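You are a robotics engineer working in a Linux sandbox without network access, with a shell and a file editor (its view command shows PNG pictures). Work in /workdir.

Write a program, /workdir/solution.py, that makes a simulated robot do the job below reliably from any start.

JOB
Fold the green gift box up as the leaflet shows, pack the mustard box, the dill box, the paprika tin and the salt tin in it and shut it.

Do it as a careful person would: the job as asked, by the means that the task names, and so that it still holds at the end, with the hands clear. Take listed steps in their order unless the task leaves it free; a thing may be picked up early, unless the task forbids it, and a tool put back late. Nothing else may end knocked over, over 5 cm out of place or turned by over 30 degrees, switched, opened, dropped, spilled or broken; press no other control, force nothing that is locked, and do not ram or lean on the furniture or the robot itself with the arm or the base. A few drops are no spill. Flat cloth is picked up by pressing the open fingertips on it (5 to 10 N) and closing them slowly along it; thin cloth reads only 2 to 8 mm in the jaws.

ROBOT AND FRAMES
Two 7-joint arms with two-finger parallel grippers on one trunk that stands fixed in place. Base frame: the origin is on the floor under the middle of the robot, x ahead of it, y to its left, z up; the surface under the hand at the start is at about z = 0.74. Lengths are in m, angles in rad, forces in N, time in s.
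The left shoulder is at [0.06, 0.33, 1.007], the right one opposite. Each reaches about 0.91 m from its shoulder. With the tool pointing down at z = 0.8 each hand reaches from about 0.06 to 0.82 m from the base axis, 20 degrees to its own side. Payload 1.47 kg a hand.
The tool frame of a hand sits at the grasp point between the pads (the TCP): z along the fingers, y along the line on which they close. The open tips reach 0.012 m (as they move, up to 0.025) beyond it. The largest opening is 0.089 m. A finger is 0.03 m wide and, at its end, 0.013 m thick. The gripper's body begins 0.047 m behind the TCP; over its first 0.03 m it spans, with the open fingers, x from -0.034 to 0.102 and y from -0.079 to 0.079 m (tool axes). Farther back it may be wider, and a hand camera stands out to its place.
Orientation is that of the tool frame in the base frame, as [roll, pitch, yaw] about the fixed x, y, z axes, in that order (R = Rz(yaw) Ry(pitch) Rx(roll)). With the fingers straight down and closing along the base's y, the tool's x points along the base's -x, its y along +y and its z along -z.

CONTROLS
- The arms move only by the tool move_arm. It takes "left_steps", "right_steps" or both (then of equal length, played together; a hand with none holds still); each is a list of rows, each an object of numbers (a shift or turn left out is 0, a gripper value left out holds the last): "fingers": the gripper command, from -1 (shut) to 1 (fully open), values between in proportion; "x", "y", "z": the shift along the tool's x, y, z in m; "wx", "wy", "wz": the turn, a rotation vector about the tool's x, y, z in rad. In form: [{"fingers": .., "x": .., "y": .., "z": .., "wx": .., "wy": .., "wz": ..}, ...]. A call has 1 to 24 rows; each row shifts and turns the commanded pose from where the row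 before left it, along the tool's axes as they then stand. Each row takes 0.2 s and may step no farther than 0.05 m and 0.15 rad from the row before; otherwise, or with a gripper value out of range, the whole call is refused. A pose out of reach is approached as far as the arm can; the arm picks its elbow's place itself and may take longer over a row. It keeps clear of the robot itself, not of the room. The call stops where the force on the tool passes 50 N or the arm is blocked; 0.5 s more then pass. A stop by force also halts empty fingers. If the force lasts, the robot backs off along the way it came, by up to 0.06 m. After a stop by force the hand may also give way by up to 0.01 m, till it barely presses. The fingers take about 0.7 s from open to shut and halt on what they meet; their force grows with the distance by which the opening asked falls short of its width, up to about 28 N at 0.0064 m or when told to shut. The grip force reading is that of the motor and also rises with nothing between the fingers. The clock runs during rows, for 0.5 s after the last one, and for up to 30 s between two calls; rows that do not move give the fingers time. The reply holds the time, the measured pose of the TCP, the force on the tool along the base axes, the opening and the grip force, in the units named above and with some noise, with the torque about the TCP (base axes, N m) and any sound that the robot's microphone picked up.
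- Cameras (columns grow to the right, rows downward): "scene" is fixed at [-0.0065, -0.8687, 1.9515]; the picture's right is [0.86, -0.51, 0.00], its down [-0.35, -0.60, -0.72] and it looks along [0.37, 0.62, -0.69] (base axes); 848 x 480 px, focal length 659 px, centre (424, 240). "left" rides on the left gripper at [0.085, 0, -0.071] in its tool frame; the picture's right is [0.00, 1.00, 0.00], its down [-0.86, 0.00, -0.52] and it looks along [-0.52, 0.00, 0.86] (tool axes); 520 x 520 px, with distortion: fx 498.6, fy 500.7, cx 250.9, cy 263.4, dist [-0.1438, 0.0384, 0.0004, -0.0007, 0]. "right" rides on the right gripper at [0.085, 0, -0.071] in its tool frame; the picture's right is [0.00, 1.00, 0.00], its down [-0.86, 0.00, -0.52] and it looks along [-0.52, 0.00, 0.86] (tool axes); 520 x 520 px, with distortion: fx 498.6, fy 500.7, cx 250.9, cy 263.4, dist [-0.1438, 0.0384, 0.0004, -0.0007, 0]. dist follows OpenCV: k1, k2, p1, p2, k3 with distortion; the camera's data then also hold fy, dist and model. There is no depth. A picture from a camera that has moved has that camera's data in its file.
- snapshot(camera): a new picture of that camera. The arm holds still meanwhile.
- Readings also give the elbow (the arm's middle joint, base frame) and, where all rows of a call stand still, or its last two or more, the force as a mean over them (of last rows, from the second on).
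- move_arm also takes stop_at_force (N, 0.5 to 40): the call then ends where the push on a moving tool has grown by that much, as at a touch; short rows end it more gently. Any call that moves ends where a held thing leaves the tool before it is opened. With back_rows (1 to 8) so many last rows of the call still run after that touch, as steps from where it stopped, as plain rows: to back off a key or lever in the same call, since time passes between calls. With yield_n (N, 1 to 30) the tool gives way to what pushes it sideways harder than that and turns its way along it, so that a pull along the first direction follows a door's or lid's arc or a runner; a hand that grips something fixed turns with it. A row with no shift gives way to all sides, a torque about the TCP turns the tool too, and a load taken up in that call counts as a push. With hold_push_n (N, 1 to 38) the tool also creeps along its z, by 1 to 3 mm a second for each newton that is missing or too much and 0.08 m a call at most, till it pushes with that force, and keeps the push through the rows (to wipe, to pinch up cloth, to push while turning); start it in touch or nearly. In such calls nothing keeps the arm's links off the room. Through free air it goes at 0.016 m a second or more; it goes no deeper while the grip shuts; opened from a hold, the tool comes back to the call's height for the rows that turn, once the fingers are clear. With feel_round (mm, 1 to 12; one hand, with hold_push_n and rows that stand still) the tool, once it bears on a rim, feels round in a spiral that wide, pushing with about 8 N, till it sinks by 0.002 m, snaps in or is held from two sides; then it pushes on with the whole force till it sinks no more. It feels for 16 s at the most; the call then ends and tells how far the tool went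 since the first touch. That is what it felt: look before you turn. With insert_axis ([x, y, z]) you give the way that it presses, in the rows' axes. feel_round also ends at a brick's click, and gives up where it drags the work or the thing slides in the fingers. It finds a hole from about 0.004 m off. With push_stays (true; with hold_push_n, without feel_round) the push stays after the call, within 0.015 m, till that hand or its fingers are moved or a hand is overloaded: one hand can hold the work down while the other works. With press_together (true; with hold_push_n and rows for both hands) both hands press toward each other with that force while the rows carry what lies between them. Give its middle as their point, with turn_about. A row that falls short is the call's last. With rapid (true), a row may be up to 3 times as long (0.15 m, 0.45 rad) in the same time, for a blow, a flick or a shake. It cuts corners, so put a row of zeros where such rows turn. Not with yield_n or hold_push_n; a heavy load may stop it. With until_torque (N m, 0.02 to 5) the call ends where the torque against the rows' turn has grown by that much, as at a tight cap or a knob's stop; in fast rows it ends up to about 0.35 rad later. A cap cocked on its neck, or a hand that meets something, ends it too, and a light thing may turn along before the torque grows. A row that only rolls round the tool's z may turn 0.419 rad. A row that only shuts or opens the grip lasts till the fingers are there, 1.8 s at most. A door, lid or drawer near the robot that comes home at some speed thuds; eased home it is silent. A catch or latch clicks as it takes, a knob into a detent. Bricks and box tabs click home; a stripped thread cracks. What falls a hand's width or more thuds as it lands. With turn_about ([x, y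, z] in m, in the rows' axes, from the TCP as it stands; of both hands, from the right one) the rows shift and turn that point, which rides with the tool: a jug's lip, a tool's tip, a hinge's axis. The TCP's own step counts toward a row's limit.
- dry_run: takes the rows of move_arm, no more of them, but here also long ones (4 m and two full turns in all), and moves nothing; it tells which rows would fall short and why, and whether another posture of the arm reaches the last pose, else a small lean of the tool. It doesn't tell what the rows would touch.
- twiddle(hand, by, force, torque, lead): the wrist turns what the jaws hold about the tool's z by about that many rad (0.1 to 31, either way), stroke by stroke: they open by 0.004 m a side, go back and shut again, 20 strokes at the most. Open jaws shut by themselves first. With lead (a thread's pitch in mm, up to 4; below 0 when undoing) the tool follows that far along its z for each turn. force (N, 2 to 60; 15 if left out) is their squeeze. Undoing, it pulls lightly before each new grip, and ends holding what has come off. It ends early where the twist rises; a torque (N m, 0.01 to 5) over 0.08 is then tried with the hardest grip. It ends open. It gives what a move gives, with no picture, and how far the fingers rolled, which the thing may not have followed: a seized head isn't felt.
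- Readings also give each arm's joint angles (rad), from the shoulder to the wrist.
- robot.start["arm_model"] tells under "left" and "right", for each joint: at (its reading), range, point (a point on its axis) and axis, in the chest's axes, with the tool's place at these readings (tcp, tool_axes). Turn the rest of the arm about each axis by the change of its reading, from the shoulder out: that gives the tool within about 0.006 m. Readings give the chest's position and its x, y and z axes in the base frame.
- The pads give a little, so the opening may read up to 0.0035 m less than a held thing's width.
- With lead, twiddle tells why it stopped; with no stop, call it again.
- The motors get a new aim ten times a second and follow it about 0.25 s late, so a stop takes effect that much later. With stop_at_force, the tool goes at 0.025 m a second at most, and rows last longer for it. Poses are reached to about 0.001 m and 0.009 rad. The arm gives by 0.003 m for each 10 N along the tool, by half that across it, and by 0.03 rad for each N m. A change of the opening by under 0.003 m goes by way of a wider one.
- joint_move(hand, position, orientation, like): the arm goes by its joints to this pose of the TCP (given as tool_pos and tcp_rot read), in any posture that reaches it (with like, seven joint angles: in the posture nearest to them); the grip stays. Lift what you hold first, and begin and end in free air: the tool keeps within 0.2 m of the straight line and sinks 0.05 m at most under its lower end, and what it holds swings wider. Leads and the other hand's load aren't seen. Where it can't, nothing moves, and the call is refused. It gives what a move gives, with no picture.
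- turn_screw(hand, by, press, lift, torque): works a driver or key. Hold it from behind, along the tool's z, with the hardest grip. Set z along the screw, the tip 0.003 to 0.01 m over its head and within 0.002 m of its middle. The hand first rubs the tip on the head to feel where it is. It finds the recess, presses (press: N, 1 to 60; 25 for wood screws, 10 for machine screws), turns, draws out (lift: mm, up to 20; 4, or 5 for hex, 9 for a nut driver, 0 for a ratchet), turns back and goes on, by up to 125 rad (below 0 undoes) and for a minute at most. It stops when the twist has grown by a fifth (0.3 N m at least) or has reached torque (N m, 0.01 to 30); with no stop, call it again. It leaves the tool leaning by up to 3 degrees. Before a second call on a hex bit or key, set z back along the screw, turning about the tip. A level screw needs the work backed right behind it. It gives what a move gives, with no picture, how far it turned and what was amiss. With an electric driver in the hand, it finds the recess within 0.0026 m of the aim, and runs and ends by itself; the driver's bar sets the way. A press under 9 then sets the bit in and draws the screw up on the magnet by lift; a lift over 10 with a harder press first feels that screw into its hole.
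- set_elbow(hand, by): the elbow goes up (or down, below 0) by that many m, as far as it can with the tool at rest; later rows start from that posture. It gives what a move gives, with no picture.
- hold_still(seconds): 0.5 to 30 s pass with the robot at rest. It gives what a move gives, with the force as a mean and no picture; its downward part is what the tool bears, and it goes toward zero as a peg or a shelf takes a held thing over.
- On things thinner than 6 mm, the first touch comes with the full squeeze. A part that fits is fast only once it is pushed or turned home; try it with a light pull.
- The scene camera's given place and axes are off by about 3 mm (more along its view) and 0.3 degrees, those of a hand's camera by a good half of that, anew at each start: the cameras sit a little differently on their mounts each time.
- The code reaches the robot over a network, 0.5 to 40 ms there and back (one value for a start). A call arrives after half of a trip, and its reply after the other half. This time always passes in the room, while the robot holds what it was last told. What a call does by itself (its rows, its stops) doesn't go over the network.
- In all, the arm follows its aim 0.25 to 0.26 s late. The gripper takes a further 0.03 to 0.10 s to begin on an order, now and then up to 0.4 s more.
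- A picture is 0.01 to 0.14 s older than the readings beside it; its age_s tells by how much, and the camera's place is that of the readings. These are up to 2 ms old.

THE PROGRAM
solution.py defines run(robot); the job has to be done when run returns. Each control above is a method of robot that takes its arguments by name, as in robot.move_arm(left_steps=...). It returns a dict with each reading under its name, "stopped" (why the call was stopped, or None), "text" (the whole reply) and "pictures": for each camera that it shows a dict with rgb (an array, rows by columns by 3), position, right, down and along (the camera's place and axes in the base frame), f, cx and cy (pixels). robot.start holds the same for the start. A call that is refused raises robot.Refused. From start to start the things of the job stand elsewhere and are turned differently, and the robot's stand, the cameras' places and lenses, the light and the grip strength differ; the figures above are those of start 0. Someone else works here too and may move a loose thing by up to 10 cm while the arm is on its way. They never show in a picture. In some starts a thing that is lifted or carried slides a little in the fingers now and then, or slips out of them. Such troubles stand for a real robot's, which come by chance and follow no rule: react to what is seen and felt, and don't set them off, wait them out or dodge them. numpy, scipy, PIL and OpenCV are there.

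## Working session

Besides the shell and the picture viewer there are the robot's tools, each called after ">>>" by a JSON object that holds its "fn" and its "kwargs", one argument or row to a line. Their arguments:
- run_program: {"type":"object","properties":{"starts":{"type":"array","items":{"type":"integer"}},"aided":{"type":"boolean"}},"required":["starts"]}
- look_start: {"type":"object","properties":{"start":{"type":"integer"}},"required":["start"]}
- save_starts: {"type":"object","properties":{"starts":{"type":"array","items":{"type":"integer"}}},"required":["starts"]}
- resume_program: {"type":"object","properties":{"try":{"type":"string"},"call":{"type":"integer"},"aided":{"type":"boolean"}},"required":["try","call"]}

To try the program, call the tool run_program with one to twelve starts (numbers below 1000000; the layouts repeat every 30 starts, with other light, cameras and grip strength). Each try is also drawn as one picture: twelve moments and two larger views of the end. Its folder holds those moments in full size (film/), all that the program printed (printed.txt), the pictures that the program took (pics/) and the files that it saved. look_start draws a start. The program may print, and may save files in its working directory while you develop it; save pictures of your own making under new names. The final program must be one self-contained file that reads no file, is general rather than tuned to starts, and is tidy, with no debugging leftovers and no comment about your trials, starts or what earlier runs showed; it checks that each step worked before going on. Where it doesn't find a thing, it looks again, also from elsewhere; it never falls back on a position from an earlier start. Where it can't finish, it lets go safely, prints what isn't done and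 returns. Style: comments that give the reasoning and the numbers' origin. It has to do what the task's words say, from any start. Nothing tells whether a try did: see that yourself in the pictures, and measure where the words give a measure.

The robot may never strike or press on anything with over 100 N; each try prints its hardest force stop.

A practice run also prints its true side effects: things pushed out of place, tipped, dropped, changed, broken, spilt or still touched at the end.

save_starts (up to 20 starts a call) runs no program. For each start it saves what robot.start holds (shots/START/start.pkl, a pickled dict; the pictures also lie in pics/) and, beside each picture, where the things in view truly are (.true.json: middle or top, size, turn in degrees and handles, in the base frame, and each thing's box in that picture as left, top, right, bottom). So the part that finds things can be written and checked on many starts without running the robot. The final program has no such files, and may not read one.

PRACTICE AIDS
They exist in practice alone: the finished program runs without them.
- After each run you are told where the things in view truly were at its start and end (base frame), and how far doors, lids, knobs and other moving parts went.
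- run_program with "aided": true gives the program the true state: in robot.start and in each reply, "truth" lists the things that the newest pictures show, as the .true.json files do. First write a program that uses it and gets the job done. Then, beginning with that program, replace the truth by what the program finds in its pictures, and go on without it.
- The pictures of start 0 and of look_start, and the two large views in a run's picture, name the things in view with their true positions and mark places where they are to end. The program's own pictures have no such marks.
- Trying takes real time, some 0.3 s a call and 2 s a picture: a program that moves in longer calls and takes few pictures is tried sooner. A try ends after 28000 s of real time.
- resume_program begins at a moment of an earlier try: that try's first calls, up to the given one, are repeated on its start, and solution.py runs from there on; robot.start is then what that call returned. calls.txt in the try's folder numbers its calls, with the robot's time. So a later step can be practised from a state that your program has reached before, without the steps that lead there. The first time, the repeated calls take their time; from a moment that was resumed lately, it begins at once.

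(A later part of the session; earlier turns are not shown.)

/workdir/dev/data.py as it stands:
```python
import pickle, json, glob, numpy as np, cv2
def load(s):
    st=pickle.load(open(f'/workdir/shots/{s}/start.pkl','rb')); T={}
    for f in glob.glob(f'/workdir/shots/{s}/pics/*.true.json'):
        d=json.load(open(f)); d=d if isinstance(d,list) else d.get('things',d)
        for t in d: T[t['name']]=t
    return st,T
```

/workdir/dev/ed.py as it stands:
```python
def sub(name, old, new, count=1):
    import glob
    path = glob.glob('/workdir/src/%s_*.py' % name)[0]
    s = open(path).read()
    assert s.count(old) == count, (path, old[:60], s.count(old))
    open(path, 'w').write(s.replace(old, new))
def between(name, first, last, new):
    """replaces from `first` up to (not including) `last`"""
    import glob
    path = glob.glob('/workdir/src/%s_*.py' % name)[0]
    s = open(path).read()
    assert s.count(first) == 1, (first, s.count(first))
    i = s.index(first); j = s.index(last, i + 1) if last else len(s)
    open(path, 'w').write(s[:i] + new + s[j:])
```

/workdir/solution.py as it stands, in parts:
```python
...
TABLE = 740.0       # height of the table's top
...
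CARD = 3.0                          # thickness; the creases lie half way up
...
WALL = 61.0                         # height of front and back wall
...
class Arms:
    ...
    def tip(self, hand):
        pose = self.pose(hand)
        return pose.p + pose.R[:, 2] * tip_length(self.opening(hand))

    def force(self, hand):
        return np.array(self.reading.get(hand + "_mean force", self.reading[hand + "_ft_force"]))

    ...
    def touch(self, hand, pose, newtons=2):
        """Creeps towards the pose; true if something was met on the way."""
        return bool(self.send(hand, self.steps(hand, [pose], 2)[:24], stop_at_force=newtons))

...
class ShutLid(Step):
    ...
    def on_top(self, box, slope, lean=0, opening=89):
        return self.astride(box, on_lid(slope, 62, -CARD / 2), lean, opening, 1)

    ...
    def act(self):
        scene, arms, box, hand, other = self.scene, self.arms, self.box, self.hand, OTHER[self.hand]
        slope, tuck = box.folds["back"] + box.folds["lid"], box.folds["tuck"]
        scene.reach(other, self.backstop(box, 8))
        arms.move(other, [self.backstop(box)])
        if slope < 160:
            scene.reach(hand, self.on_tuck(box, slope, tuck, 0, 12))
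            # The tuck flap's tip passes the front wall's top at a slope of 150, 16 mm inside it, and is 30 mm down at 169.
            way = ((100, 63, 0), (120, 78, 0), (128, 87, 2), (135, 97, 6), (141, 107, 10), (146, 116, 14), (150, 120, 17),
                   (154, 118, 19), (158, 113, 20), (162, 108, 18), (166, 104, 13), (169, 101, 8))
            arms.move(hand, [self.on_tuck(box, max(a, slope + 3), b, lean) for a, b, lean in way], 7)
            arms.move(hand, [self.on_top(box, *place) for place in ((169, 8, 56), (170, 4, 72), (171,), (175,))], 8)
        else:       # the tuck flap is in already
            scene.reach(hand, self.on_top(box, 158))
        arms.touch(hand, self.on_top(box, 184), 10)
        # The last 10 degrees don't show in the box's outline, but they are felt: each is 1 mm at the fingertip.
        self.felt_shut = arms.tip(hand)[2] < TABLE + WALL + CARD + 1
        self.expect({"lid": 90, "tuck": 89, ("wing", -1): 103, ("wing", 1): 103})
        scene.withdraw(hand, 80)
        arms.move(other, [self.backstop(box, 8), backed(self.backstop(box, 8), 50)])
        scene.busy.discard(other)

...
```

```bash
cd /workdir/dev; python - <<'EOF'
from ed import *
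sub('e','''        arms.touch(hand, self.on_top(box, 184), 10)
''','''        # The arm gives under the lid's 4 N, so it aims deeper till the lid is level or bears on something.
        for slope in (184, 187, 190):
            arms.touch(hand, self.on_top(box, slope), 10)
            if arms.tip(hand)[2] < TABLE + WALL + CARD / 2 or arms.force(hand)[2] > 8:
                break
''')
EOF
cd /workdir; cat src/[a-f]_*.py > solution.py; diff dev/solution_065.py solution.py; cp solution.py dev/solution_066.py; rm -rf dev/src_066; cp -r src dev/src_066; SMOKE=1 OMP_NUM_THREADS=1 python dev/plan.py 20 | tail -1 | cut -c1-200
```

```text
1929c1929,1933
<         arms.touch(hand, self.on_top(box, 184), 10)
---
>         # The arm gives under the lid's 4 N, so it aims deeper till the lid is level or bears on something.
>         for slope in (184, 187, 190):
>             arms.touch(hand, self.on_top(box, slope), 10)
>             if arms.tip(hand)[2] < TABLE + WALL + CARD / 2 or arms.force(hand)[2] > 8:
>                 break
20 t714 cpu17 r a-25>40 c1 H(-30,29) az150 l40 c1[4s] LiftBa-1@95,140,-0[3s] FoldEa-1@95,140,-90[0s] m18[0s] d0[0s] p0[1s] s0[1s] shut0 
```

>>> {"fn": "run_program", "kwargs": {
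  "starts": [192,193,194,195,196,197,198,199,202,205,206,209]
}}

```text
start 192: the program ran to its end; ended at 779 s after 436 calls; force stops 3, the hardest at 50 N; side effects: none; picture: runs/066_start192/film.png
truly, at the start (base frame, m): green gift box middle [0.547, 0.198, 0.741], turned -80.0 degrees; mustard box middle [0.753, -0.125, 0.753], turned -125.0 degrees; green gift box inside top [0.551, 0.198, 0.743], turned -80.0 degrees; dill box middle [0.62, -0.174, 0.753], turned -125.0 degrees; paprika tin middle [0.68, -0.22, 0.753], turned -134.0 degrees; salt tin middle [0.693, -0.079, 0.753], turned -134.0 degrees; green gift box back wall middle [0.633, 0.213, 0.741], turned to -0.0 degrees (shut 90.0, open 0.0); green gift box left outer wall middle [0.525, 0.325, 0.741], turned to -0.0 degrees (shut 90.0, open 0.0); green gift box left back ear middle [0.611, 0.331, 0.741], turned to 0.0 degrees (shut 90.0, open 0.0); green gift box front wall middle [0.462, 0.182, 0.741], turned to 0.0 degrees (shut 90.0, open 0.0); green gift box left wall top middle [0.519, 0.358, 0.741], turned to 0.0 degrees (shut 90.0, open 0.0); green gift box left front ear middle [0.442, 0.301, 0.741], turned to -0.0 degrees (shut 90.0, open 0.0); green gift box lid middle [0.717, 0.228, 0.741], turned to -0.0 degrees (shut 90.0, open 0.0); green gift box left inner wall middle [0.513, 0.391, 0.741], turned to 0.0 degrees (shut 90.0, open 0.0); green gift box right outer wall middle [0.57, 0.071, 0.741], turned to -0.0 degrees (shut 90.0, open 0.0); green gift box left lid wing middle [0.699, 0.336, 0.741], turned to 0.0 degrees (shut 90.0, open 0.0)
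truly, at the end (base frame, m): green gift box middle [0.474, 0.142, 0.741], turned -91.0 degrees; green gift box left wall top middle [0.476, 0.237, 0.803], turned to 82.8 degrees (shut 90.0, open 0.0); green gift box left front ear middle [0.442, 0.238, 0.772], turned to 89.5 degrees (shut 90.0, open 0.0); green gift box left outer wall middle [0.476, 0.24, 0.772], turned to 89.6 degrees (shut 90.0, open 0.0); green gift box left inner wall middle [0.476, 0.233, 0.773], turned to 96.5 degrees (shut 90.0, open 0.0); green gift box left lid wing middle [0.476, 0.224, 0.779], turned to 103.0 degrees (shut 90.0, open 0.0); green gift box lid middle [0.475, 0.142, 0.801], turned to 90.5 degrees (shut 90.0, open 0.0); green gift box tuck flap middle [0.42, 0.143, 0.773], turned to 88.9 degrees (shut 90.0, open 0.0); green gift box front wall middle [0.415, 0.143, 0.772], turned to 86.3 degrees (shut 90.0, open 0.0); green gift box back wall middle [0.53, 0.141, 0.772], turned to 90.9 degrees (shut 90.0, open 0.0)
truly, parts that move: green gift box back wall turns from 90 (shut) to 0 (open) degrees: -0 at the start, -0 to 162.3 on the way, 90.9 at the end; green gift box left outer wall turns from 90 (shut) to 0 (open) degrees: -0 at the start, -1.7 to 90.4 on the way, 89.6 at the end; green gift box left back ear turns from 90 (shut) to 0 (open) degrees: 0 at the start, -78.2 to 154 on the way, 89.5 at the end; green gift box front wall turns from 90 (shut) to 0 (open) degrees: 0 at the start, 0 to 147 on the way, 86.3 at the end; green gift box left wall top turns from 90 (shut) to 0 (open) degrees: 0 at the start, -0.1 to 99.1 on the way, 82.8 at the end; green gift box left front ear turns from 90 (shut) to 0 (open) degrees: -0 at the start, -27.9 to 152.3 on the way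, 89.5 at the end; green gift box lid turns from 90 (shut) to 0 (open) degrees: -0 at the start, -72.3 to 90.5 on the way, 90.5 at the end; green gift box left inner wall turns from 90 (shut) to 0 (open) degrees: 0 at the start, -0.1 to 110 on the way, 96.5 at the end
The box is folded, packed and shut.

start 193: the program ran to its end; ended at 770 s after 422 calls; force stops 1, the hardest at 50 N; side effects: none; picture: runs/066_start193/film.png
truly, at the start (base frame, m): green gift box middle [0.575, 0.347, 0.741], turned -111.0 degrees; mustard box middle [0.524, -0.257, 0.753], turned 98.0 degrees; green gift box inside top [0.579, 0.345, 0.743], turned -111.0 degrees; dill box middle [0.59, -0.131, 0.753], turned 98.0 degrees; paprika tin middle [0.514, -0.138, 0.753], turned 89.0 degrees; salt tin middle [0.599, -0.251, 0.753], turned 89.0 degrees; seasoning tray middle [0.557, -0.194, 0.746], turned 95.0 degrees; green gift box right front ear middle [0.453, 0.265, 0.741], turned to -0.0 degrees (shut 90.0, open 0.0); green gift box right wall top middle [0.518, 0.194, 0.741], turned to 0.0 degrees (shut 90.0, open 0.0); green gift box right outer wall middle [0.53, 0.226, 0.741], turned to -0.0 degrees (shut 90.0, open 0.0); green gift box right inner wall middle [0.507, 0.163, 0.741], turned to 0.0 degrees (shut 90.0, open 0.0); green gift box front wall middle [0.494, 0.377, 0.741], turned to 0.0 degrees (shut 90.0, open 0.0); green gift box right back ear middle [0.614, 0.204, 0.741], turned to 0.0 degrees (shut 90.0, open 0.0); green gift box back wall middle [0.657, 0.316, 0.741], turned to -0.0 degrees (shut 90.0, open 0.0); green gift box left front ear middle [0.537, 0.489, 0.741], turned to -0.0 degrees (shut 90.0, open 0.0);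 green gift box right lid wing middle [0.699, 0.183, 0.741], turned to 0.0 degrees (shut 90.0, open 0.0)
truly, at the end (base frame, m): green gift box middle [0.491, 0.146, 0.741], turned -92.0 degrees; green gift box left wall top middle [0.494, 0.241, 0.803], turned to 83.5 degrees (shut 90.0, open 0.0); green gift box left outer wall middle [0.494, 0.245, 0.772], turned to 89.6 degrees (shut 90.0, open 0.0); green gift box left inner wall middle [0.493, 0.238, 0.773], turned to 95.8 degrees (shut 90.0, open 0.0); green gift box left lid wing middle [0.493, 0.228, 0.779], turned to 102.9 degrees (shut 90.0, open 0.0); red napkin middle [0.566, -0.646, 0.762]; green gift box lid middle [0.491, 0.146, 0.801], turned to 90.4 degrees (shut 90.0, open 0.0); green gift box front wall middle [0.434, 0.148, 0.772], turned to 89.1 degrees (shut 90.0, open 0.0); green gift box tuck flap middle [0.437, 0.148, 0.772], turned to 89.2 degrees (shut 90.0, open 0.0); seasoning tray middle [0.557, -0.194, 0.746], turned 95.0 degrees; green gift box back wall middle [0.547, 0.145, 0.772], turned to 91.3 degrees (shut 90.0, open 0.0)
truly, parts that move: green gift box right front ear turns from 90 (shut) to 0 (open) degrees: -0 at the start, -48.8 to 154 on the way, 89.5 at the end; green gift box right wall top turns from 90 (shut) to 0 (open) degrees: 0 at the start, 0 to 97.5 on the way, 80.1 at the end; green gift box right outer wall turns from 90 (shut) to 0 (open) degrees: -0 at the start, -0 to 90.4 on the way, 89.6 at the end; green gift box right inner wall turns from 90 (shut) to 0 (open) degrees: 0 at the start, 0 to 110 on the way, 99.1 at the end; green gift box front wall turns from 90 (shut) to 0 (open) degrees: 0 at the start, 0 to 152.1 on the way, 89.1 at the end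; green gift box right back ear turns from 90 (shut) to 0 (open) degrees: 0 at the start, -78.8 to 153.1 on the way, 89.5 at the end; green gift box back wall turns from 90 (shut) to 0 (open) degrees: -0 at the start, -0 to 163.2 on the way, 91.3 at the end; green gift box left front ear turns from 90 (shut) to 0 (open) degrees: -0 at the start, -48.8 to 149.4 on the way, 89.5 at the end
The box is folded, packed and shut.

start 194: the program ran to its end; ended at 764 s after 424 calls; force stops 1, the hardest at 50 N; side effects: none; picture: runs/066_start194/film.png
truly, at the start (base frame, m): green gift box middle [0.569, 0.252, 0.741], turned -98.0 degrees; mustard box middle [0.683, -0.102, 0.753], turned -46.0 degrees; green gift box inside top [0.573, 0.252, 0.743], turned -98.0 degrees; dill box middle [0.703, -0.242, 0.753], turned -46.0 degrees; paprika tin middle [0.761, -0.193, 0.753], turned -55.0 degrees; salt tin middle [0.625, -0.152, 0.753], turned -55.0 degrees; green gift box right front ear middle [0.469, 0.145, 0.741], turned to -0.0 degrees (shut 90.0, open 0.0); green gift box front wall middle [0.483, 0.264, 0.741], turned to 0.0 degrees (shut 90.0, open 0.0); green gift box right outer wall middle [0.552, 0.124, 0.741], turned to -0.0 degrees (shut 90.0, open 0.0); green gift box right wall top middle [0.548, 0.091, 0.741], turned to 0.0 degrees (shut 90.0, open 0.0); green gift box right inner wall middle [0.544, 0.058, 0.741], turned to 0.0 degrees (shut 90.0, open 0.0); green gift box left front ear middle [0.5, 0.382, 0.741], turned to -0.0 degrees (shut 90.0, open 0.0); green gift box right back ear middle [0.638, 0.122, 0.741], turned to 0.0 degrees (shut 90.0, open 0.0); green gift box back wall middle [0.656, 0.241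, 0.741], turned to -0.0 degrees (shut 90.0, open 0.0); green gift box left outer wall middle [0.586, 0.38, 0.741], turned to -0.0 degrees (shut 90.0, open 0.0); seasoning tray middle [0.693, -0.172, 0.746], turned -49.0 degrees
truly, at the end (base frame, m): green gift box middle [0.536, 0.137, 0.741], turned -92.0 degrees; green gift box left wall top middle [0.539, 0.232, 0.803], turned to 81.1 degrees (shut 90.0, open 0.0); green gift box left outer wall middle [0.539, 0.236, 0.772], turned to 89.6 degrees (shut 90.0, open 0.0); green gift box left inner wall middle [0.538, 0.228, 0.774], turned to 98.1 degrees (shut 90.0, open 0.0); green gift box left lid wing middle [0.538, 0.219, 0.779], turned to 103.1 degrees (shut 90.0, open 0.0); green gift box front wall middle [0.479, 0.139, 0.772], turned to 89.1 degrees (shut 90.0, open 0.0); green gift box tuck flap middle [0.482, 0.139, 0.772], turned to 89.2 degrees (shut 90.0, open 0.0); green gift box lid middle [0.536, 0.137, 0.801], turned to 90.5 degrees (shut 90.0, open 0.0); red napkin middle [0.616, -0.696, 0.762]
truly, parts that move: green gift box right front ear turns from 90 (shut) to 0 (open) degrees: -0 at the start, -51.9 to 156.1 on the way, 89.5 at the end; green gift box front wall turns from 90 (shut) to 0 (open) degrees: 0 at the start, 0 to 152.4 on the way, 89.1 at the end; green gift box right outer wall turns from 90 (shut) to 0 (open) degrees: -0 at the start, -0 to 90.4 on the way, 89.6 at the end; green gift box right wall top turns from 90 (shut) to 0 (open) degrees: 0 at the start, 0 to 99 on the way, 82.9 at the end; green gift box right inner wall turns from 90 (shut) to 0 (open) degrees: 0 at the start, 0 to 109.6 on the way, 96.3 at the end; green gift box left front ear turns from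 90 (shut) to 0 (open) degrees: -0 at the start, -51.9 to 152.9 on the way, 89.5 at the end; green gift box right back ear turns from 90 (shut) to 0 (open) degrees: 0 at the start, -78.5 to 152.7 on the way, 89.5 at the end; green gift box back wall turns from 90 (shut) to 0 (open) degrees: -0 at the start, -0 to 162.4 on the way, 91.3 at the end
The box is folded, packed and shut.

start 195: the program ran to its end; ended at 704 s after 397 calls; force stops 0; side effects: none; picture: runs/066_start195/film.png
truly, at the start (base frame, m): green gift box middle [0.548, 0.232, 0.741], turned -103.0 degrees; mustard box middle [0.609, -0.131, 0.753], turned 27.0 degrees; green gift box inside top [0.552, 0.231, 0.743], turned -103.0 degrees; dill box middle [0.75, -0.152, 0.753], turned 27.0 degrees; paprika tin middle [0.719, -0.082, 0.753], turned 18.0 degrees; salt tin middle [0.64, -0.201, 0.753], turned 18.0 degrees; green gift box right front ear middle [0.436, 0.135, 0.741], turned to -0.0 degrees (shut 90.0, open 0.0); green gift box front wall middle [0.463, 0.252, 0.741], turned to 0.0 degrees (shut 90.0, open 0.0); green gift box right outer wall middle [0.518, 0.106, 0.741], turned to -0.0 degrees (shut 90.0, open 0.0); green gift box right wall top middle [0.51, 0.073, 0.741], turned to 0.0 degrees (shut 90.0, open 0.0); green gift box right inner wall middle [0.502, 0.041, 0.741], turned to 0.0 degrees (shut 90.0, open 0.0); green gift box right back ear middle [0.603, 0.095, 0.741], turned to 0.0 degrees (shut 90.0, open 0.0); green gift box back wall middle [0.632, 0.211, 0.741], turned to -0.0 degrees (shut 90.0, open 0.0); green gift box left front ear middle [0.492, 0.368, 0.741], turned to -0.0 degrees (shut 90.0, open 0.0); green gift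 box left outer wall middle [0.578, 0.357, 0.741], turned to -0.0 degrees (shut 90.0, open 0.0); green gift box left wall top middle [0.586, 0.39, 0.741], turned to 0.0 degrees (shut 90.0, open 0.0)
truly, at the end (base frame, m): green gift box middle [0.538, 0.138, 0.741], turned -91.0 degrees; green gift box left wall top middle [0.54, 0.234, 0.803], turned to 83.0 degrees (shut 90.0, open 0.0); green gift box left outer wall middle [0.54, 0.237, 0.772], turned to 89.6 degrees (shut 90.0, open 0.0); green gift box left inner wall middle [0.54, 0.23, 0.773], turned to 96.2 degrees (shut 90.0, open 0.0); green gift box left lid wing middle [0.54, 0.22, 0.778], turned to 103.2 degrees (shut 90.0, open 0.0); green gift box front wall middle [0.481, 0.14, 0.772], turned to 89.1 degrees (shut 90.0, open 0.0); green gift box tuck flap middle [0.484, 0.14, 0.771], turned to 88.6 degrees (shut 90.0, open 0.0); green gift box lid middle [0.538, 0.138, 0.8], turned to 91.0 degrees (shut 90.0, open 0.0); red napkin middle [0.616, -0.696, 0.762]
truly, parts that move: green gift box right front ear turns from 90 (shut) to 0 (open) degrees: -0 at the start, -44.8 to 154.1 on the way, 89.5 at the end; green gift box front wall turns from 90 (shut) to 0 (open) degrees: 0 at the start, 0 to 150.7 on the way, 89.1 at the end; green gift box right outer wall turns from 90 (shut) to 0 (open) degrees: -0 at the start, -0 to 90.4 on the way, 89.6 at the end; green gift box right wall top turns from 90 (shut) to 0 (open) degrees: 0 at the start, 0 to 99.5 on the way, 80.4 at the end; green gift box right inner wall turns from 90 (shut) to 0 (open) degrees: 0 at the start, 0 to 109.9 on the way, 98.8 at the end; green gift box right back ear turns from 90 (shut) to 0 (open) degrees: 0 at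 the start, -77.3 to 151.2 on the way, 89.5 at the end; green gift box back wall turns from 90 (shut) to 0 (open) degrees: -0 at the start, -0 to 162 on the way, 91.3 at the end; green gift box left front ear turns from 90 (shut) to 0 (open) degrees: -0 at the start, -44.8 to 155.2 on the way, 89.5 at the end
The box is folded, packed and shut.

start 196: the program ran to its end; ended at 808 s after 440 calls; force stops 0; side effects: none; picture: runs/066_start196/film.png
truly, at the start (base frame, m): green gift box middle [0.526, 0.138, 0.741], turned 35.0 degrees; mustard box middle [0.627, -0.094, 0.753], turned -41.0 degrees; green gift box inside top [0.524, 0.141, 0.743], turned 35.0 degrees; dill box middle [0.66, -0.232, 0.753], turned -41.0 degrees; paprika tin middle [0.713, -0.178, 0.753], turned -50.0 degrees; salt tin middle [0.574, -0.148, 0.753], turned -50.0 degrees; green gift box left back ear middle [0.379, 0.138, 0.741], turned to 0.0 degrees (shut 90.0, open 0.0); green gift box back wall middle [0.476, 0.209, 0.741], turned to -0.0 degrees (shut 90.0, open 0.0); green gift box left outer wall middle [0.421, 0.063, 0.741], turned to -0.0 degrees (shut 90.0, open 0.0); green gift box left wall top middle [0.393, 0.044, 0.741], turned to -0.0 degrees (shut 90.0, open 0.0); green gift box left lid wing middle [0.337, 0.216, 0.741], turned to -0.0 degrees (shut 90.0, open 0.0); green gift box lid middle [0.426, 0.279, 0.741], turned to -0.0 degrees (shut 90.0, open 0.0); green gift box left inner wall middle [0.366, 0.024, 0.741], turned to -0.0 degrees (shut 90.0, open 0.0); green gift box left front ear middle [0.478, -0.001, 0.741], turned to -0.0 degrees (shut 90.0, open 0.0); green gift box front wall middle [0.576, 0.067, 0.741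], turned to 0.0 degrees (shut 90.0, open 0.0); green gift box right back ear middle [0.574, 0.277, 0.741], turned to 0.0 degrees (shut 90.0, open 0.0)
truly, at the end (base frame, m): green gift box middle [0.486, 0.14, 0.741], turned -92.0 degrees; green gift box left wall top middle [0.489, 0.235, 0.803], turned to 84.4 degrees (shut 90.0, open 0.0); green gift box left outer wall middle [0.489, 0.239, 0.772], turned to 89.6 degrees (shut 90.0, open 0.0); green gift box left inner wall middle [0.489, 0.232, 0.773], turned to 94.9 degrees (shut 90.0, open 0.0); green gift box left lid wing middle [0.489, 0.222, 0.778], turned to 103.0 degrees (shut 90.0, open 0.0); green gift box lid middle [0.486, 0.14, 0.8], turned to 91.2 degrees (shut 90.0, open 0.0); green gift box front wall middle [0.429, 0.142, 0.772], turned to 89.1 degrees (shut 90.0, open 0.0); green gift box tuck flap middle [0.432, 0.142, 0.771], turned to 88.4 degrees (shut 90.0, open 0.0); green gift box back wall middle [0.542, 0.139, 0.772], turned to 91.3 degrees (shut 90.0, open 0.0)
truly, parts that move: green gift box left back ear turns from 90 (shut) to 0 (open) degrees: 0 at the start, -76.8 to 153.2 on the way, 89.5 at the end; green gift box back wall turns from 90 (shut) to 0 (open) degrees: -0 at the start, -0 to 161.9 on the way, 91.3 at the end; green gift box left outer wall turns from 90 (shut) to 0 (open) degrees: -0 at the start, -1.7 to 90.4 on the way, 89.6 at the end; green gift box left wall top turns from 90 (shut) to 0 (open) degrees: -0 at the start, -0 to 99.4 on the way, 84.4 at the end; green gift box left lid wing turns from 90 (shut) to 0 (open) degrees: -0 at the start, -0 to 172 on the way, 103 at the end; green gift box lid turns from 90 (shut) to 0 (open) degrees: -0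 at the start, -70.7 to 91.2 on the way, 91.2 at the end; green gift box left inner wall turns from 90 (shut) to 0 (open) degrees: -0 at the start, -0 to 109.6 on the way, 94.9 at the end; green gift box left front ear turns from 90 (shut) to 0 (open) degrees: -0 at the start, -44.2 to 149.9 on the way, 89.5 at the end
The box is folded, packed and shut.

start 197: the program ran to its end; ended at 729 s after 403 calls; force stops 0; side effects: none; picture: runs/066_start197/film.png
truly, at the start (base frame, m): green gift box middle [0.551, 0.143, 0.741], turned -107.0 degrees; mustard box middle [0.567, -0.27, 0.753], turned -16.0 degrees; green gift box inside top [0.554, 0.142, 0.743], turned -107.0 degrees; dill box middle [0.657, -0.38, 0.753], turned -16.0 degrees; paprika tin middle [0.681, -0.308, 0.753], turned -25.0 degrees; salt tin middle [0.543, -0.342, 0.753], turned -25.0 degrees; green gift box right front ear middle [0.434, 0.054, 0.741], turned to -0.0 degrees (shut 90.0, open 0.0); green gift box right outer wall middle [0.513, 0.02, 0.741], turned to -0.0 degrees (shut 90.0, open 0.0); green gift box front wall middle [0.468, 0.169, 0.741], turned to 0.0 degrees (shut 90.0, open 0.0); green gift box right wall top middle [0.503, -0.013, 0.741], turned to 0.0 degrees (shut 90.0, open 0.0); seasoning tray middle [0.612, -0.325, 0.746], turned -19.0 degrees; green gift box right inner wall middle [0.493, -0.044, 0.741], turned to 0.0 degrees (shut 90.0, open 0.0); green gift box right back ear middle [0.597, 0.003, 0.741], turned to 0.0 degrees (shut 90.0, open 0.0); green gift box back wall middle [0.634, 0.118, 0.741], turned to -0.0 degrees (shut 90.0, open 0.0); green gift box left front ear middle [0.504, 0.283, 0.741], turned to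 -0.0 degrees (shut 90.0, open 0.0); green gift box left outer wall middle [0.588, 0.267, 0.741], turned to -0.0 degrees (shut 90.0, open 0.0)
truly, at the end (base frame, m): green gift box middle [0.529, 0.144, 0.741], turned -91.0 degrees; green gift box left wall top middle [0.531, 0.24, 0.803], turned to 84.4 degrees (shut 90.0, open 0.0); green gift box left front ear middle [0.499, 0.24, 0.772], turned to 89.5 degrees (shut 90.0, open 0.0); green gift box left outer wall middle [0.531, 0.243, 0.772], turned to 89.6 degrees (shut 90.0, open 0.0); green gift box left inner wall middle [0.531, 0.236, 0.773], turned to 94.9 degrees (shut 90.0, open 0.0); green gift box left lid wing middle [0.532, 0.226, 0.778], turned to 103.2 degrees (shut 90.0, open 0.0); seasoning tray middle [0.612, -0.325, 0.746], turned -19.0 degrees; green gift box front wall middle [0.472, 0.145, 0.772], turned to 87.7 degrees (shut 90.0, open 0.0); green gift box lid middle [0.53, 0.144, 0.8], turned to 91.1 degrees (shut 90.0, open 0.0); green gift box tuck flap middle [0.475, 0.145, 0.771], turned to 88.4 degrees (shut 90.0, open 0.0); red napkin middle [0.616, -0.696, 0.762]
truly, parts that move: green gift box right front ear turns from 90 (shut) to 0 (open) degrees: -0 at the start, -37.2 to 155.4 on the way, 89.5 at the end; green gift box right outer wall turns from 90 (shut) to 0 (open) degrees: -0 at the start, -0 to 90.4 on the way, 89.6 at the end; green gift box front wall turns from 90 (shut) to 0 (open) degrees: 0 at the start, 0 to 149.1 on the way, 87.7 at the end; green gift box right wall top turns from 90 (shut) to 0 (open) degrees: 0 at the start, 0 to 99.2 on the way, 82.8 at the end; green gift box right inner wall turns from 90 (shut) to 0 (open) degrees: 0 at the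 start, 0 to 108.9 on the way, 96.5 at the end; green gift box right back ear turns from 90 (shut) to 0 (open) degrees: 0 at the start, -78.7 to 152.7 on the way, 89.5 at the end; green gift box back wall turns from 90 (shut) to 0 (open) degrees: -0 at the start, -0 to 162.4 on the way, 91.3 at the end; green gift box left front ear turns from 90 (shut) to 0 (open) degrees: -0 at the start, -37.2 to 151.3 on the way, 89.5 at the end
The box is folded, packed and shut.

start 198: the program ran to its end; ended at 738 s after 402 calls; force stops 1, the hardest at 50 N; side effects: none; picture: runs/066_start198/film.png
truly, at the start (base frame, m): green gift box middle [0.587, 0.082, 0.741], turned -92.0 degrees; mustard box middle [0.62, -0.382, 0.753], turned 16.0 degrees; green gift box inside top [0.591, 0.082, 0.743], turned -92.0 degrees; dill box middle [0.754, -0.429, 0.753], turned 16.0 degrees; paprika tin middle [0.737, -0.355, 0.753], turned 7.0 degrees; salt tin middle [0.637, -0.456, 0.753], turned 7.0 degrees; green gift box front wall middle [0.5, 0.085, 0.741], turned to -0.0 degrees (shut 90.0, open 0.0); seasoning tray middle [0.687, -0.406, 0.746], turned 13.0 degrees; green gift box right front ear middle [0.498, -0.035, 0.741], turned to -0.0 degrees (shut 90.0, open 0.0); green gift box left front ear middle [0.505, 0.205, 0.741], turned to -0.0 degrees (shut 90.0, open 0.0); green gift box right outer wall middle [0.583, -0.047, 0.741], turned to -0.0 degrees (shut 90.0, open 0.0); green gift box right inner wall middle [0.581, -0.114, 0.741], turned to 0.0 degrees (shut 90.0, open 0.0); green gift box left outer wall middle [0.591, 0.211, 0.741], turned to -0.0 degrees (shut 90.0, open 0.0); green gift box right wall top middle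 [0.582, -0.081, 0.741], turned to 0.0 degrees (shut 90.0, open 0.0); green gift box left wall top middle [0.592, 0.245, 0.741], turned to 0.0 degrees (shut 90.0, open 0.0); green gift box back wall middle [0.674, 0.079, 0.741], turned to -0.0 degrees (shut 90.0, open 0.0)
truly, at the end (base frame, m): green gift box middle [0.577, 0.125, 0.741], turned -98.0 degrees; green gift box left wall top middle [0.59, 0.219, 0.803], turned to 81.9 degrees (shut 90.0, open 0.0); green gift box left outer wall middle [0.59, 0.223, 0.772], turned to 89.6 degrees (shut 90.0, open 0.0); green gift box left inner wall middle [0.589, 0.216, 0.773], turned to 97.4 degrees (shut 90.0, open 0.0); green gift box left lid wing middle [0.588, 0.206, 0.779], turned to 103.1 degrees (shut 90.0, open 0.0); seasoning tray middle [0.687, -0.406, 0.746], turned 13.0 degrees; green gift box front wall middle [0.521, 0.132, 0.772], turned to 89.1 degrees (shut 90.0, open 0.0); green gift box tuck flap middle [0.524, 0.132, 0.773], turned to 89.5 degrees (shut 90.0, open 0.0); green gift box lid middle [0.577, 0.125, 0.801], turned to 90.1 degrees (shut 90.0, open 0.0)
truly, parts that move: green gift box front wall turns from 90 (shut) to 0 (open) degrees: -0 at the start, -0 to 151.2 on the way, 89.1 at the end; green gift box right front ear turns from 90 (shut) to 0 (open) degrees: -0 at the start, -45.4 to 153.5 on the way, 89.5 at the end; green gift box left front ear turns from 90 (shut) to 0 (open) degrees: -0 at the start, -45.4 to 153.8 on the way, 89.5 at the end; green gift box right outer wall turns from 90 (shut) to 0 (open) degrees: -0 at the start, -0 to 90.4 on the way, 89.6 at the end; green gift box right inner wall turns from 90 (shut) to 0 (open) degrees: 0 at the start,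 0 to 110.5 on the way, 97.3 at the end; green gift box left outer wall turns from 90 (shut) to 0 (open) degrees: -0 at the start, -1 to 90.4 on the way, 89.6 at the end; green gift box right wall top turns from 90 (shut) to 0 (open) degrees: 0 at the start, -0.1 to 99.3 on the way, 82 at the end; green gift box left wall top turns from 90 (shut) to 0 (open) degrees: 0 at the start, 0 to 99.3 on the way, 81.9 at the end
The box is folded, packed and shut.

start 199: the program ran to its end; ended at 720 s after 395 calls; force stops 0; side effects: none; picture: runs/066_start199/film.png
truly, at the start (base frame, m): green gift box middle [0.498, 0.256, 0.741], turned -104.0 degrees; mustard box middle [0.616, -0.198, 0.753], turned -45.0 degrees; green gift box inside top [0.502, 0.255, 0.743], turned -104.0 degrees; dill box middle [0.639, -0.338, 0.753], turned -45.0 degrees; paprika tin middle [0.696, -0.288, 0.753], turned -54.0 degrees; salt tin middle [0.559, -0.249, 0.753], turned -54.0 degrees; green gift box back wall middle [0.583, 0.235, 0.741], turned to -0.0 degrees (shut 90.0, open 0.0); green gift box lid middle [0.665, 0.214, 0.741], turned to -0.0 degrees (shut 90.0, open 0.0); green gift box right back ear middle [0.552, 0.119, 0.741], turned to 0.0 degrees (shut 90.0, open 0.0); green gift box right lid wing middle [0.639, 0.108, 0.741], turned to 0.0 degrees (shut 90.0, open 0.0); green gift box right outer wall middle [0.467, 0.131, 0.741], turned to -0.0 degrees (shut 90.0, open 0.0); green gift box left back ear middle [0.61, 0.351, 0.741], turned to 0.0 degrees (shut 90.0, open 0.0); green gift box left lid wing middle [0.693, 0.32, 0.741], turned to 0.0 degrees (shut 90.0, open 0.0); green gift box right wall top middle [0.458, 0.098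, 0.741], turned to 0.0 degrees (shut 90.0, open 0.0); green gift box left outer wall middle [0.53, 0.381, 0.741], turned to -0.0 degrees (shut 90.0, open 0.0); green gift box front wall middle [0.414, 0.277, 0.741], turned to 0.0 degrees (shut 90.0, open 0.0)
truly, at the end (base frame, m): green gift box middle [0.489, 0.137, 0.741], turned -91.0 degrees; green gift box left wall top middle [0.491, 0.233, 0.803], turned to 81.5 degrees (shut 90.0, open 0.0); green gift box left outer wall middle [0.491, 0.236, 0.772], turned to 89.6 degrees (shut 90.0, open 0.0); green gift box left inner wall middle [0.491, 0.229, 0.774], turned to 97.8 degrees (shut 90.0, open 0.0); green gift box left lid wing middle [0.491, 0.219, 0.779], turned to 103.1 degrees (shut 90.0, open 0.0); green gift box lid middle [0.489, 0.137, 0.801], turned to 90.6 degrees (shut 90.0, open 0.0); green gift box front wall middle [0.432, 0.139, 0.772], turned to 89.1 degrees (shut 90.0, open 0.0); green gift box tuck flap middle [0.435, 0.139, 0.772], turned to 89.0 degrees (shut 90.0, open 0.0); red napkin middle [0.566, -0.696, 0.762]; seasoning tray middle [0.628, -0.268, 0.746], turned -48.0 degrees; green gift box back wall middle [0.545, 0.136, 0.772], turned to 91.3 degrees (shut 90.0, open 0.0)
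truly, parts that move: green gift box back wall turns from 90 (shut) to 0 (open) degrees: -0 at the start, -0 to 162.4 on the way, 91.3 at the end; green gift box lid turns from 90 (shut) to 0 (open) degrees: -0 at the start, -71.5 to 90.6 on the way, 90.6 at the end; green gift box right back ear turns from 90 (shut) to 0 (open) degrees: 0 at the start, -78.5 to 152.7 on the way, 89.5 at the end; green gift box right lid wing turns from 90 (shut) to 0 (open) degrees: 0 at the start, 0 to 172 on the way, 103.3 at the end; green gift box right outer wall turns from 90 (shut) to 0 (open) degrees: -0 at the start, -0 to 90.4 on the way, 89.6 at the end; green gift box left back ear turns from 90 (shut) to 0 (open) degrees: 0 at the start, -78.5 to 150.6 on the way, 89.5 at the end; green gift box left lid wing turns from 90 (shut) to 0 (open) degrees: 0 at the start, 0 to 172 on the way, 103.1 at the end; green gift box right wall top turns from 90 (shut) to 0 (open) degrees: 0 at the start, 0 to 91.7 on the way, 83 at the end
The box is folded, packed and shut.

start 202: the program ran to its end; ended at 740 s after 403 calls; force stops 2, the hardest at 50 N; side effects: none; picture: runs/066_start202/film.png
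truly, at the start (base frame, m): green gift box middle [0.54, 0.17, 0.741], turned -72.0 degrees; mustard box middle [0.541, -0.169, 0.753], turned 20.0 degrees; green gift box inside top [0.544, 0.171, 0.743], turned -72.0 degrees; dill box middle [0.677, -0.208, 0.753], turned 20.0 degrees; paprika tin middle [0.656, -0.135, 0.753], turned 11.0 degrees; salt tin middle [0.562, -0.242, 0.753], turned 11.0 degrees; seasoning tray middle [0.609, -0.189, 0.746], turned 17.0 degrees; green gift box front wall middle [0.458, 0.143, 0.741], turned to 0.0 degrees (shut 90.0, open 0.0); green gift box left front ear middle [0.421, 0.257, 0.741], turned to -0.0 degrees (shut 90.0, open 0.0); green gift box left outer wall middle [0.5, 0.293, 0.741], turned to -0.0 degrees (shut 90.0, open 0.0); green gift box left wall top middle [0.489, 0.325, 0.741], turned to 0.0 degrees (shut 90.0, open 0.0); green gift box left inner wall middle [0.479, 0.357, 0.741], turned to 0.0 degrees (shut 90.0, open 0.0); green gift box right front ear middle [0.496, 0.03, 0.741], turned to -0.0 degrees (shut 90.0, open 0.0); green gift box back wall middle [0.623, 0.197, 0.741], turned to -0.0 degrees (shut 90.0, open 0.0); green gift box left back ear middle [0.584, 0.311, 0.741], turned to 0.0 degrees (shut 90.0, open 0.0); green gift box right outer wall middle [0.58, 0.047, 0.741], turned to -0.0 degrees (shut 90.0, open 0.0)
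truly, at the end (base frame, m): green gift box middle [0.507, 0.216, 0.741], turned -90.0 degrees; green gift box left wall top middle [0.508, 0.311, 0.803], turned to 83.0 degrees (shut 90.0, open 0.0); green gift box left front ear middle [0.475, 0.312, 0.772], turned to 89.5 degrees (shut 90.0, open 0.0); green gift box left outer wall middle [0.508, 0.315, 0.772], turned to 89.6 degrees (shut 90.0, open 0.0); green gift box left lid wing middle [0.508, 0.298, 0.779], turned to 103.0 degrees (shut 90.0, open 0.0); green gift box left inner wall middle [0.508, 0.308, 0.773], turned to 96.2 degrees (shut 90.0, open 0.0); green gift box lid middle [0.507, 0.216, 0.801], turned to 90.2 degrees (shut 90.0, open 0.0); green gift box front wall middle [0.449, 0.217, 0.772], turned to 87.3 degrees (shut 90.0, open 0.0); green gift box tuck flap middle [0.453, 0.217, 0.773], turned to 89.3 degrees (shut 90.0, open 0.0); green gift box back wall middle [0.563, 0.216, 0.772], turned to 91.3 degrees (shut 90.0, open 0.0); green gift box right wall top middle [0.506, 0.121, 0.803], turned to 83.9 degrees (shut 90.0, open 0.0); green gift box right lid wing middle [0.507, 0.134, 0.779], turned to 103.2 degrees (shut 90.0, open 0.0); green gift box right front ear middle [0.474, 0.121, 0.772], turned to 89.5 degrees (shut 90.0, open 0.0); green gift box right inner wall middle [0.506, 0.125, 0.773], turned to 95.3 degrees (shut 90.0, open 0.0); green gift box right outer wall middle [0.506, 0.118, 0.772], turned to 89.6 degrees (shut 90.0, open 0.0)
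truly, parts that move: green gift box front wall turns from 90 (shut) to 0 (open) degrees: 0 at the start, 0 to 148.4 on the way, 87.3 at the end; green gift box left front ear turns from 90 (shut) to 0 (open) degrees: -0 at the start, -34 to 152 on the way, 89.5 at the end; green gift box left outer wall turns from 90 (shut) to 0 (open) degrees: -0 at the start, -0.8 to 90.4 on the way, 89.6 at the end; green gift box left wall top turns from 90 (shut) to 0 (open) degrees: 0 at the start, -0.1 to 99.3 on the way, 83 at the end; green gift box left inner wall turns from 90 (shut) to 0 (open) degrees: 0 at the start, -0.1 to 108.7 on the way, 96.2 at the end; green gift box right front ear turns from 90 (shut) to 0 (open) degrees: -0 at the start, -34 to 155.9 on the way, 89.5 at the end; green gift box back wall turns from 90 (shut) to 0 (open) degrees: -0 at the start, -0 to 161.9 on the way, 91.3 at the end; green gift box left back ear turns from 90 (shut) to 0 (open) degrees: 0 at the start, -77 to 151.5 on the way, 89.5 at the end
The box is folded, packed and shut.

start 205: the program ran to its end; ended at 828 s after 471 calls; force stops 0; side effects: none; picture: runs/066_start205/film.png
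truly, at the start (base frame, m): green gift box middle [0.598, 0.339, 0.741], turned -68.0 degrees; mustard box middle [0.612, -0.033, 0.753], turned -9.0 degrees; green gift box inside top [0.602, 0.34, 0.743], turned -68.0 degrees; dill box middle [0.713, -0.132, 0.753], turned -9.0 degrees; paprika tin middle [0.729, -0.058, 0.753], turned -18.0 degrees; salt tin middle [0.596, -0.107, 0.753], turned -18.0 degrees; green gift box front wall middle [0.518, 0.306, 0.741], turned to 0.0 degrees (shut 90.0, open 0.0); green gift box right front ear middle [0.564, 0.195, 0.741], turned to -0.0 degrees (shut 90.0, open 0.0); green gift box right outer wall middle [0.647, 0.219, 0.741], turned to -0.0 degrees (shut 90.0, open 0.0); green gift box left front ear middle [0.473, 0.417, 0.741], turned to -0.0 degrees (shut 90.0, open 0.0); green gift box right wall top middle [0.66, 0.188, 0.741], turned to 0.0 degrees (shut 90.0, open 0.0); green gift box right inner wall middle [0.672, 0.157, 0.741], turned to 0.0 degrees (shut 90.0, open 0.0); seasoning tray middle [0.662, -0.082, 0.746], turned -12.0 degrees; green gift box left outer wall middle [0.549, 0.458, 0.741], turned to -0.0 degrees (shut 90.0, open 0.0); green gift box back wall middle [0.679, 0.372, 0.741], turned to -0.0 degrees (shut 90.0, open 0.0); green gift box right back ear middle [0.723, 0.26, 0.741], turned to 0.0 degrees (shut 90.0, open 0.0)
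truly, at the end (base frame, m): green gift box middle [0.562, 0.159, 0.741], turned -98.0 degrees; green gift box left wall top middle [0.574, 0.254, 0.803], turned to 82.8 degrees (shut 90.0, open 0.0); green gift box left front ear middle [0.543, 0.258, 0.771], turned to 89.5 degrees (shut 90.0, open 0.0); green gift box left outer wall middle [0.575, 0.257, 0.772], turned to 89.6 degrees (shut 90.0, open 0.0); green gift box left inner wall middle [0.574, 0.25, 0.773], turned to 96.5 degrees (shut 90.0, open 0.0); green gift box left lid wing middle [0.573, 0.24, 0.779], turned to 103.1 degrees (shut 90.0, open 0.0); green gift box front wall middle [0.505, 0.167, 0.772], turned to 89.1 degrees (shut 90.0, open 0.0); green gift box tuck flap middle [0.508, 0.166, 0.772], turned to 89.0 degrees (shut 90.0, open 0.0); green gift box lid middle [0.562, 0.159, 0.801], turned to 90.6 degrees (shut 90.0, open 0.0); red napkin middle [0.666, -0.647, 0.762]
truly, parts that move: green gift box front wall turns from 90 (shut) to 0 (open) degrees: 0 at the start, 0 to 143.1 on the way, 89.1 at the end; green gift box right front ear turns from 90 (shut) to 0 (open) degrees: -0 at the start, -37.5 to 152.9 on the way, 89.5 at the end; green gift box right outer wall turns from 90 (shut) to 0 (open) degrees: -0 at the start, -0 to 91 on the way, 89.6 at the end; green gift box left front ear turns from 90 (shut) to 0 (open) degrees: -0 at the start, -18.6 to 152.6 on the way, 89.5 at the end; green gift box right wall top turns from 90 (shut) to 0 (open) degrees: 0 at the start, 0 to 92.2 on the way, 81.7 at the end; green gift box right inner wall turns from 90 (shut) to 0 (open) degrees: 0 at the start, 0 to 109.3 on the way, 97.5 at the end; green gift box left outer wall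 turns from 90 (shut) to 0 (open) degrees: -0 at the start, -1.7 to 90.6 on the way, 89.6 at the end; green gift box back wall turns from 90 (shut) to 0 (open) degrees: -0 at the start, -0 to 162.5 on the way, 91.3 at the end
The box is folded, packed and shut.

start 206: the program ran to its end; ended at 755 s after 409 calls; force stops 0; side effects: none; picture: runs/066_start206/film.png
truly, at the start (base frame, m): green gift box middle [0.538, 0.115, 0.741], turned 46.0 degrees; mustard box middle [0.574, -0.329, 0.753], turned 144.0 degrees; green gift box inside top [0.535, 0.118, 0.743], turned 46.0 degrees; dill box middle [0.529, -0.194, 0.753], turned 144.0 degrees; paprika tin middle [0.481, -0.253, 0.753], turned 135.0 degrees; salt tin middle [0.622, -0.27, 0.753], turned 135.0 degrees; green gift box left back ear middle [0.392, 0.09, 0.741], turned to 0.0 degrees (shut 90.0, open 0.0); green gift box back wall middle [0.475, 0.177, 0.741], turned to -0.0 degrees (shut 90.0, open 0.0); green gift box left outer wall middle [0.447, 0.023, 0.741], turned to -0.0 degrees (shut 90.0, open 0.0); green gift box left wall top middle [0.423, -0.001, 0.741], turned to 0.0 degrees (shut 90.0, open 0.0); green gift box left lid wing middle [0.337, 0.159, 0.741], turned to 0.0 degrees (shut 90.0, open 0.0); green gift box lid middle [0.415, 0.236, 0.741], turned to -0.0 degrees (shut 90.0, open 0.0); green gift box left inner wall middle [0.4, -0.024, 0.741], turned to 0.0 degrees (shut 90.0, open 0.0); green gift box left front ear middle [0.515, -0.03, 0.741], turned to -0.0 degrees (shut 90.0, open 0.0); green gift box front wall middle [0.599, 0.055, 0.741], turned to 0.0 degrees (shut 90.0, open 0.0); green gift box right back ear middle [0.561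, 0.261, 0.741], turned to 0.0 degrees (shut 90.0, open 0.0)
truly, at the end (base frame, m): green gift box middle [0.434, 0.14, 0.741], turned -92.0 degrees; green gift box left wall top middle [0.437, 0.235, 0.803], turned to 79.8 degrees (shut 90.0, open 0.0); green gift box left outer wall middle [0.437, 0.238, 0.772], turned to 89.6 degrees (shut 90.0, open 0.0); green gift box left inner wall middle [0.437, 0.231, 0.774], turned to 99.4 degrees (shut 90.0, open 0.0); green gift box left lid wing middle [0.437, 0.221, 0.778], turned to 103.1 degrees (shut 90.0, open 0.0); seasoning tray middle [0.551, -0.261, 0.746], turned 141.0 degrees; green gift box lid middle [0.434, 0.14, 0.8], turned to 91.2 degrees (shut 90.0, open 0.0); green gift box front wall middle [0.377, 0.141, 0.772], turned to 89.1 degrees (shut 90.0, open 0.0); green gift box tuck flap middle [0.38, 0.141, 0.771], turned to 88.4 degrees (shut 90.0, open 0.0); green gift box back wall middle [0.49, 0.138, 0.772], turned to 91.3 degrees (shut 90.0, open 0.0)
truly, parts that move: green gift box left back ear turns from 90 (shut) to 0 (open) degrees: 0 at the start, -77.6 to 153.9 on the way, 89.5 at the end; green gift box back wall turns from 90 (shut) to 0 (open) degrees: -0 at the start, -0 to 162.1 on the way, 91.3 at the end; green gift box left outer wall turns from 90 (shut) to 0 (open) degrees: -0 at the start, -1.7 to 90.4 on the way, 89.6 at the end; green gift box left wall top turns from 90 (shut) to 0 (open) degrees: 0 at the start, 0 to 99.1 on the way, 79.8 at the end; green gift box left lid wing turns from 90 (shut) to 0 (open) degrees: 0 at the start, 0 to 172 on the way, 103.1 at the end; green gift box lid turns from 90 (shut) to 0 (open) degrees: -0 at the start, -71.8 to 91.2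 on the way, 91.2 at the end; green gift box left inner wall turns from 90 (shut) to 0 (open) degrees: 0 at the start, 0 to 110.2 on the way, 99.4 at the end; green gift box left front ear turns from 90 (shut) to 0 (open) degrees: -0 at the start, -35.5 to 151.1 on the way, 89.5 at the end
The box is folded, packed and shut.

start 209: the program ran to its end; ended at 726 s after 396 calls; force stops 1, the hardest at 50 N; side effects: none; picture: runs/066_start209/film.png
truly, at the start (base frame, m): green gift box middle [0.598, 0.101, 0.741], turned -66.0 degrees; mustard box middle [0.767, -0.254, 0.753], turned -123.0 degrees; green gift box inside top [0.601, 0.103, 0.743], turned -66.0 degrees; dill box middle [0.635, -0.306, 0.753], turned -123.0 degrees; paprika tin middle [0.697, -0.351, 0.753], turned -132.0 degrees; salt tin middle [0.706, -0.209, 0.753], turned -132.0 degrees; green gift box front wall middle [0.518, 0.066, 0.741], turned to 0.0 degrees (shut 90.0, open 0.0); green gift box left front ear middle [0.471, 0.176, 0.741], turned to -0.0 degrees (shut 90.0, open 0.0); green gift box left outer wall middle [0.545, 0.219, 0.741], turned to -0.0 degrees (shut 90.0, open 0.0); green gift box right front ear middle [0.568, -0.043, 0.741], turned to -0.0 degrees (shut 90.0, open 0.0); seasoning tray middle [0.701, -0.28, 0.746], turned -126.0 degrees; green gift box left wall top middle [0.532, 0.25, 0.741], turned to 0.0 degrees (shut 90.0, open 0.0); green gift box back wall middle [0.677, 0.137, 0.741], turned to -0.0 degrees (shut 90.0, open 0.0); green gift box right outer wall middle [0.65, -0.017, 0.741], turned to -0.0 degrees (shut 90.0, open 0.0); green gift box left back ear middle [0.627, 0.246, 0.741], turned to 0.0 degrees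 (shut 90.0, open 0.0); green gift box left inner wall middle [0.518, 0.281, 0.741], turned to 0.0 degrees (shut 90.0, open 0.0)
truly, at the end (base frame, m): green gift box middle [0.582, 0.119, 0.741], turned -98.0 degrees; green gift box left wall top middle [0.595, 0.213, 0.803], turned to 81.1 degrees (shut 90.0, open 0.0); green gift box left front ear middle [0.564, 0.217, 0.771], turned to 89.5 degrees (shut 90.0, open 0.0); green gift box left outer wall middle [0.596, 0.216, 0.772], turned to 89.6 degrees (shut 90.0, open 0.0); green gift box left inner wall middle [0.595, 0.209, 0.774], turned to 98.1 degrees (shut 90.0, open 0.0); green gift box left lid wing middle [0.594, 0.2, 0.778], turned to 103.1 degrees (shut 90.0, open 0.0); green gift box front wall middle [0.526, 0.127, 0.772], turned to 89.1 degrees (shut 90.0, open 0.0); green gift box tuck flap middle [0.529, 0.126, 0.771], turned to 88.4 degrees (shut 90.0, open 0.0); green gift box lid middle [0.583, 0.119, 0.8], turned to 91.1 degrees (shut 90.0, open 0.0)
truly, parts that move: green gift box front wall turns from 90 (shut) to 0 (open) degrees: 0 at the start, 0 to 149.5 on the way, 89.1 at the end; green gift box left front ear turns from 90 (shut) to 0 (open) degrees: -0 at the start, -38.6 to 155.1 on the way, 89.5 at the end; green gift box left outer wall turns from 90 (shut) to 0 (open) degrees: -0 at the start, -1.8 to 90.4 on the way, 89.6 at the end; green gift box right front ear turns from 90 (shut) to 0 (open) degrees: -0 at the start, -38.6 to 154 on the way, 89.5 at the end; green gift box left wall top turns from 90 (shut) to 0 (open) degrees: 0 at the start, 0 to 99.4 on the way, 81.1 at the end; green gift box back wall turns from 90 (shut) to 0 (open) degrees: -0 at the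 start, -0 to 162.3 on the way, 91.3 at the end; green gift box right outer wall turns from 90 (shut) to 0 (open) degrees: -0 at the start, -0 to 90.4 on the way, 89.6 at the end; green gift box left back ear turns from 90 (shut) to 0 (open) degrees: 0 at the start, -78.4 to 90 on the way, 89.5 at the end
The box is folded, packed and shut.
```

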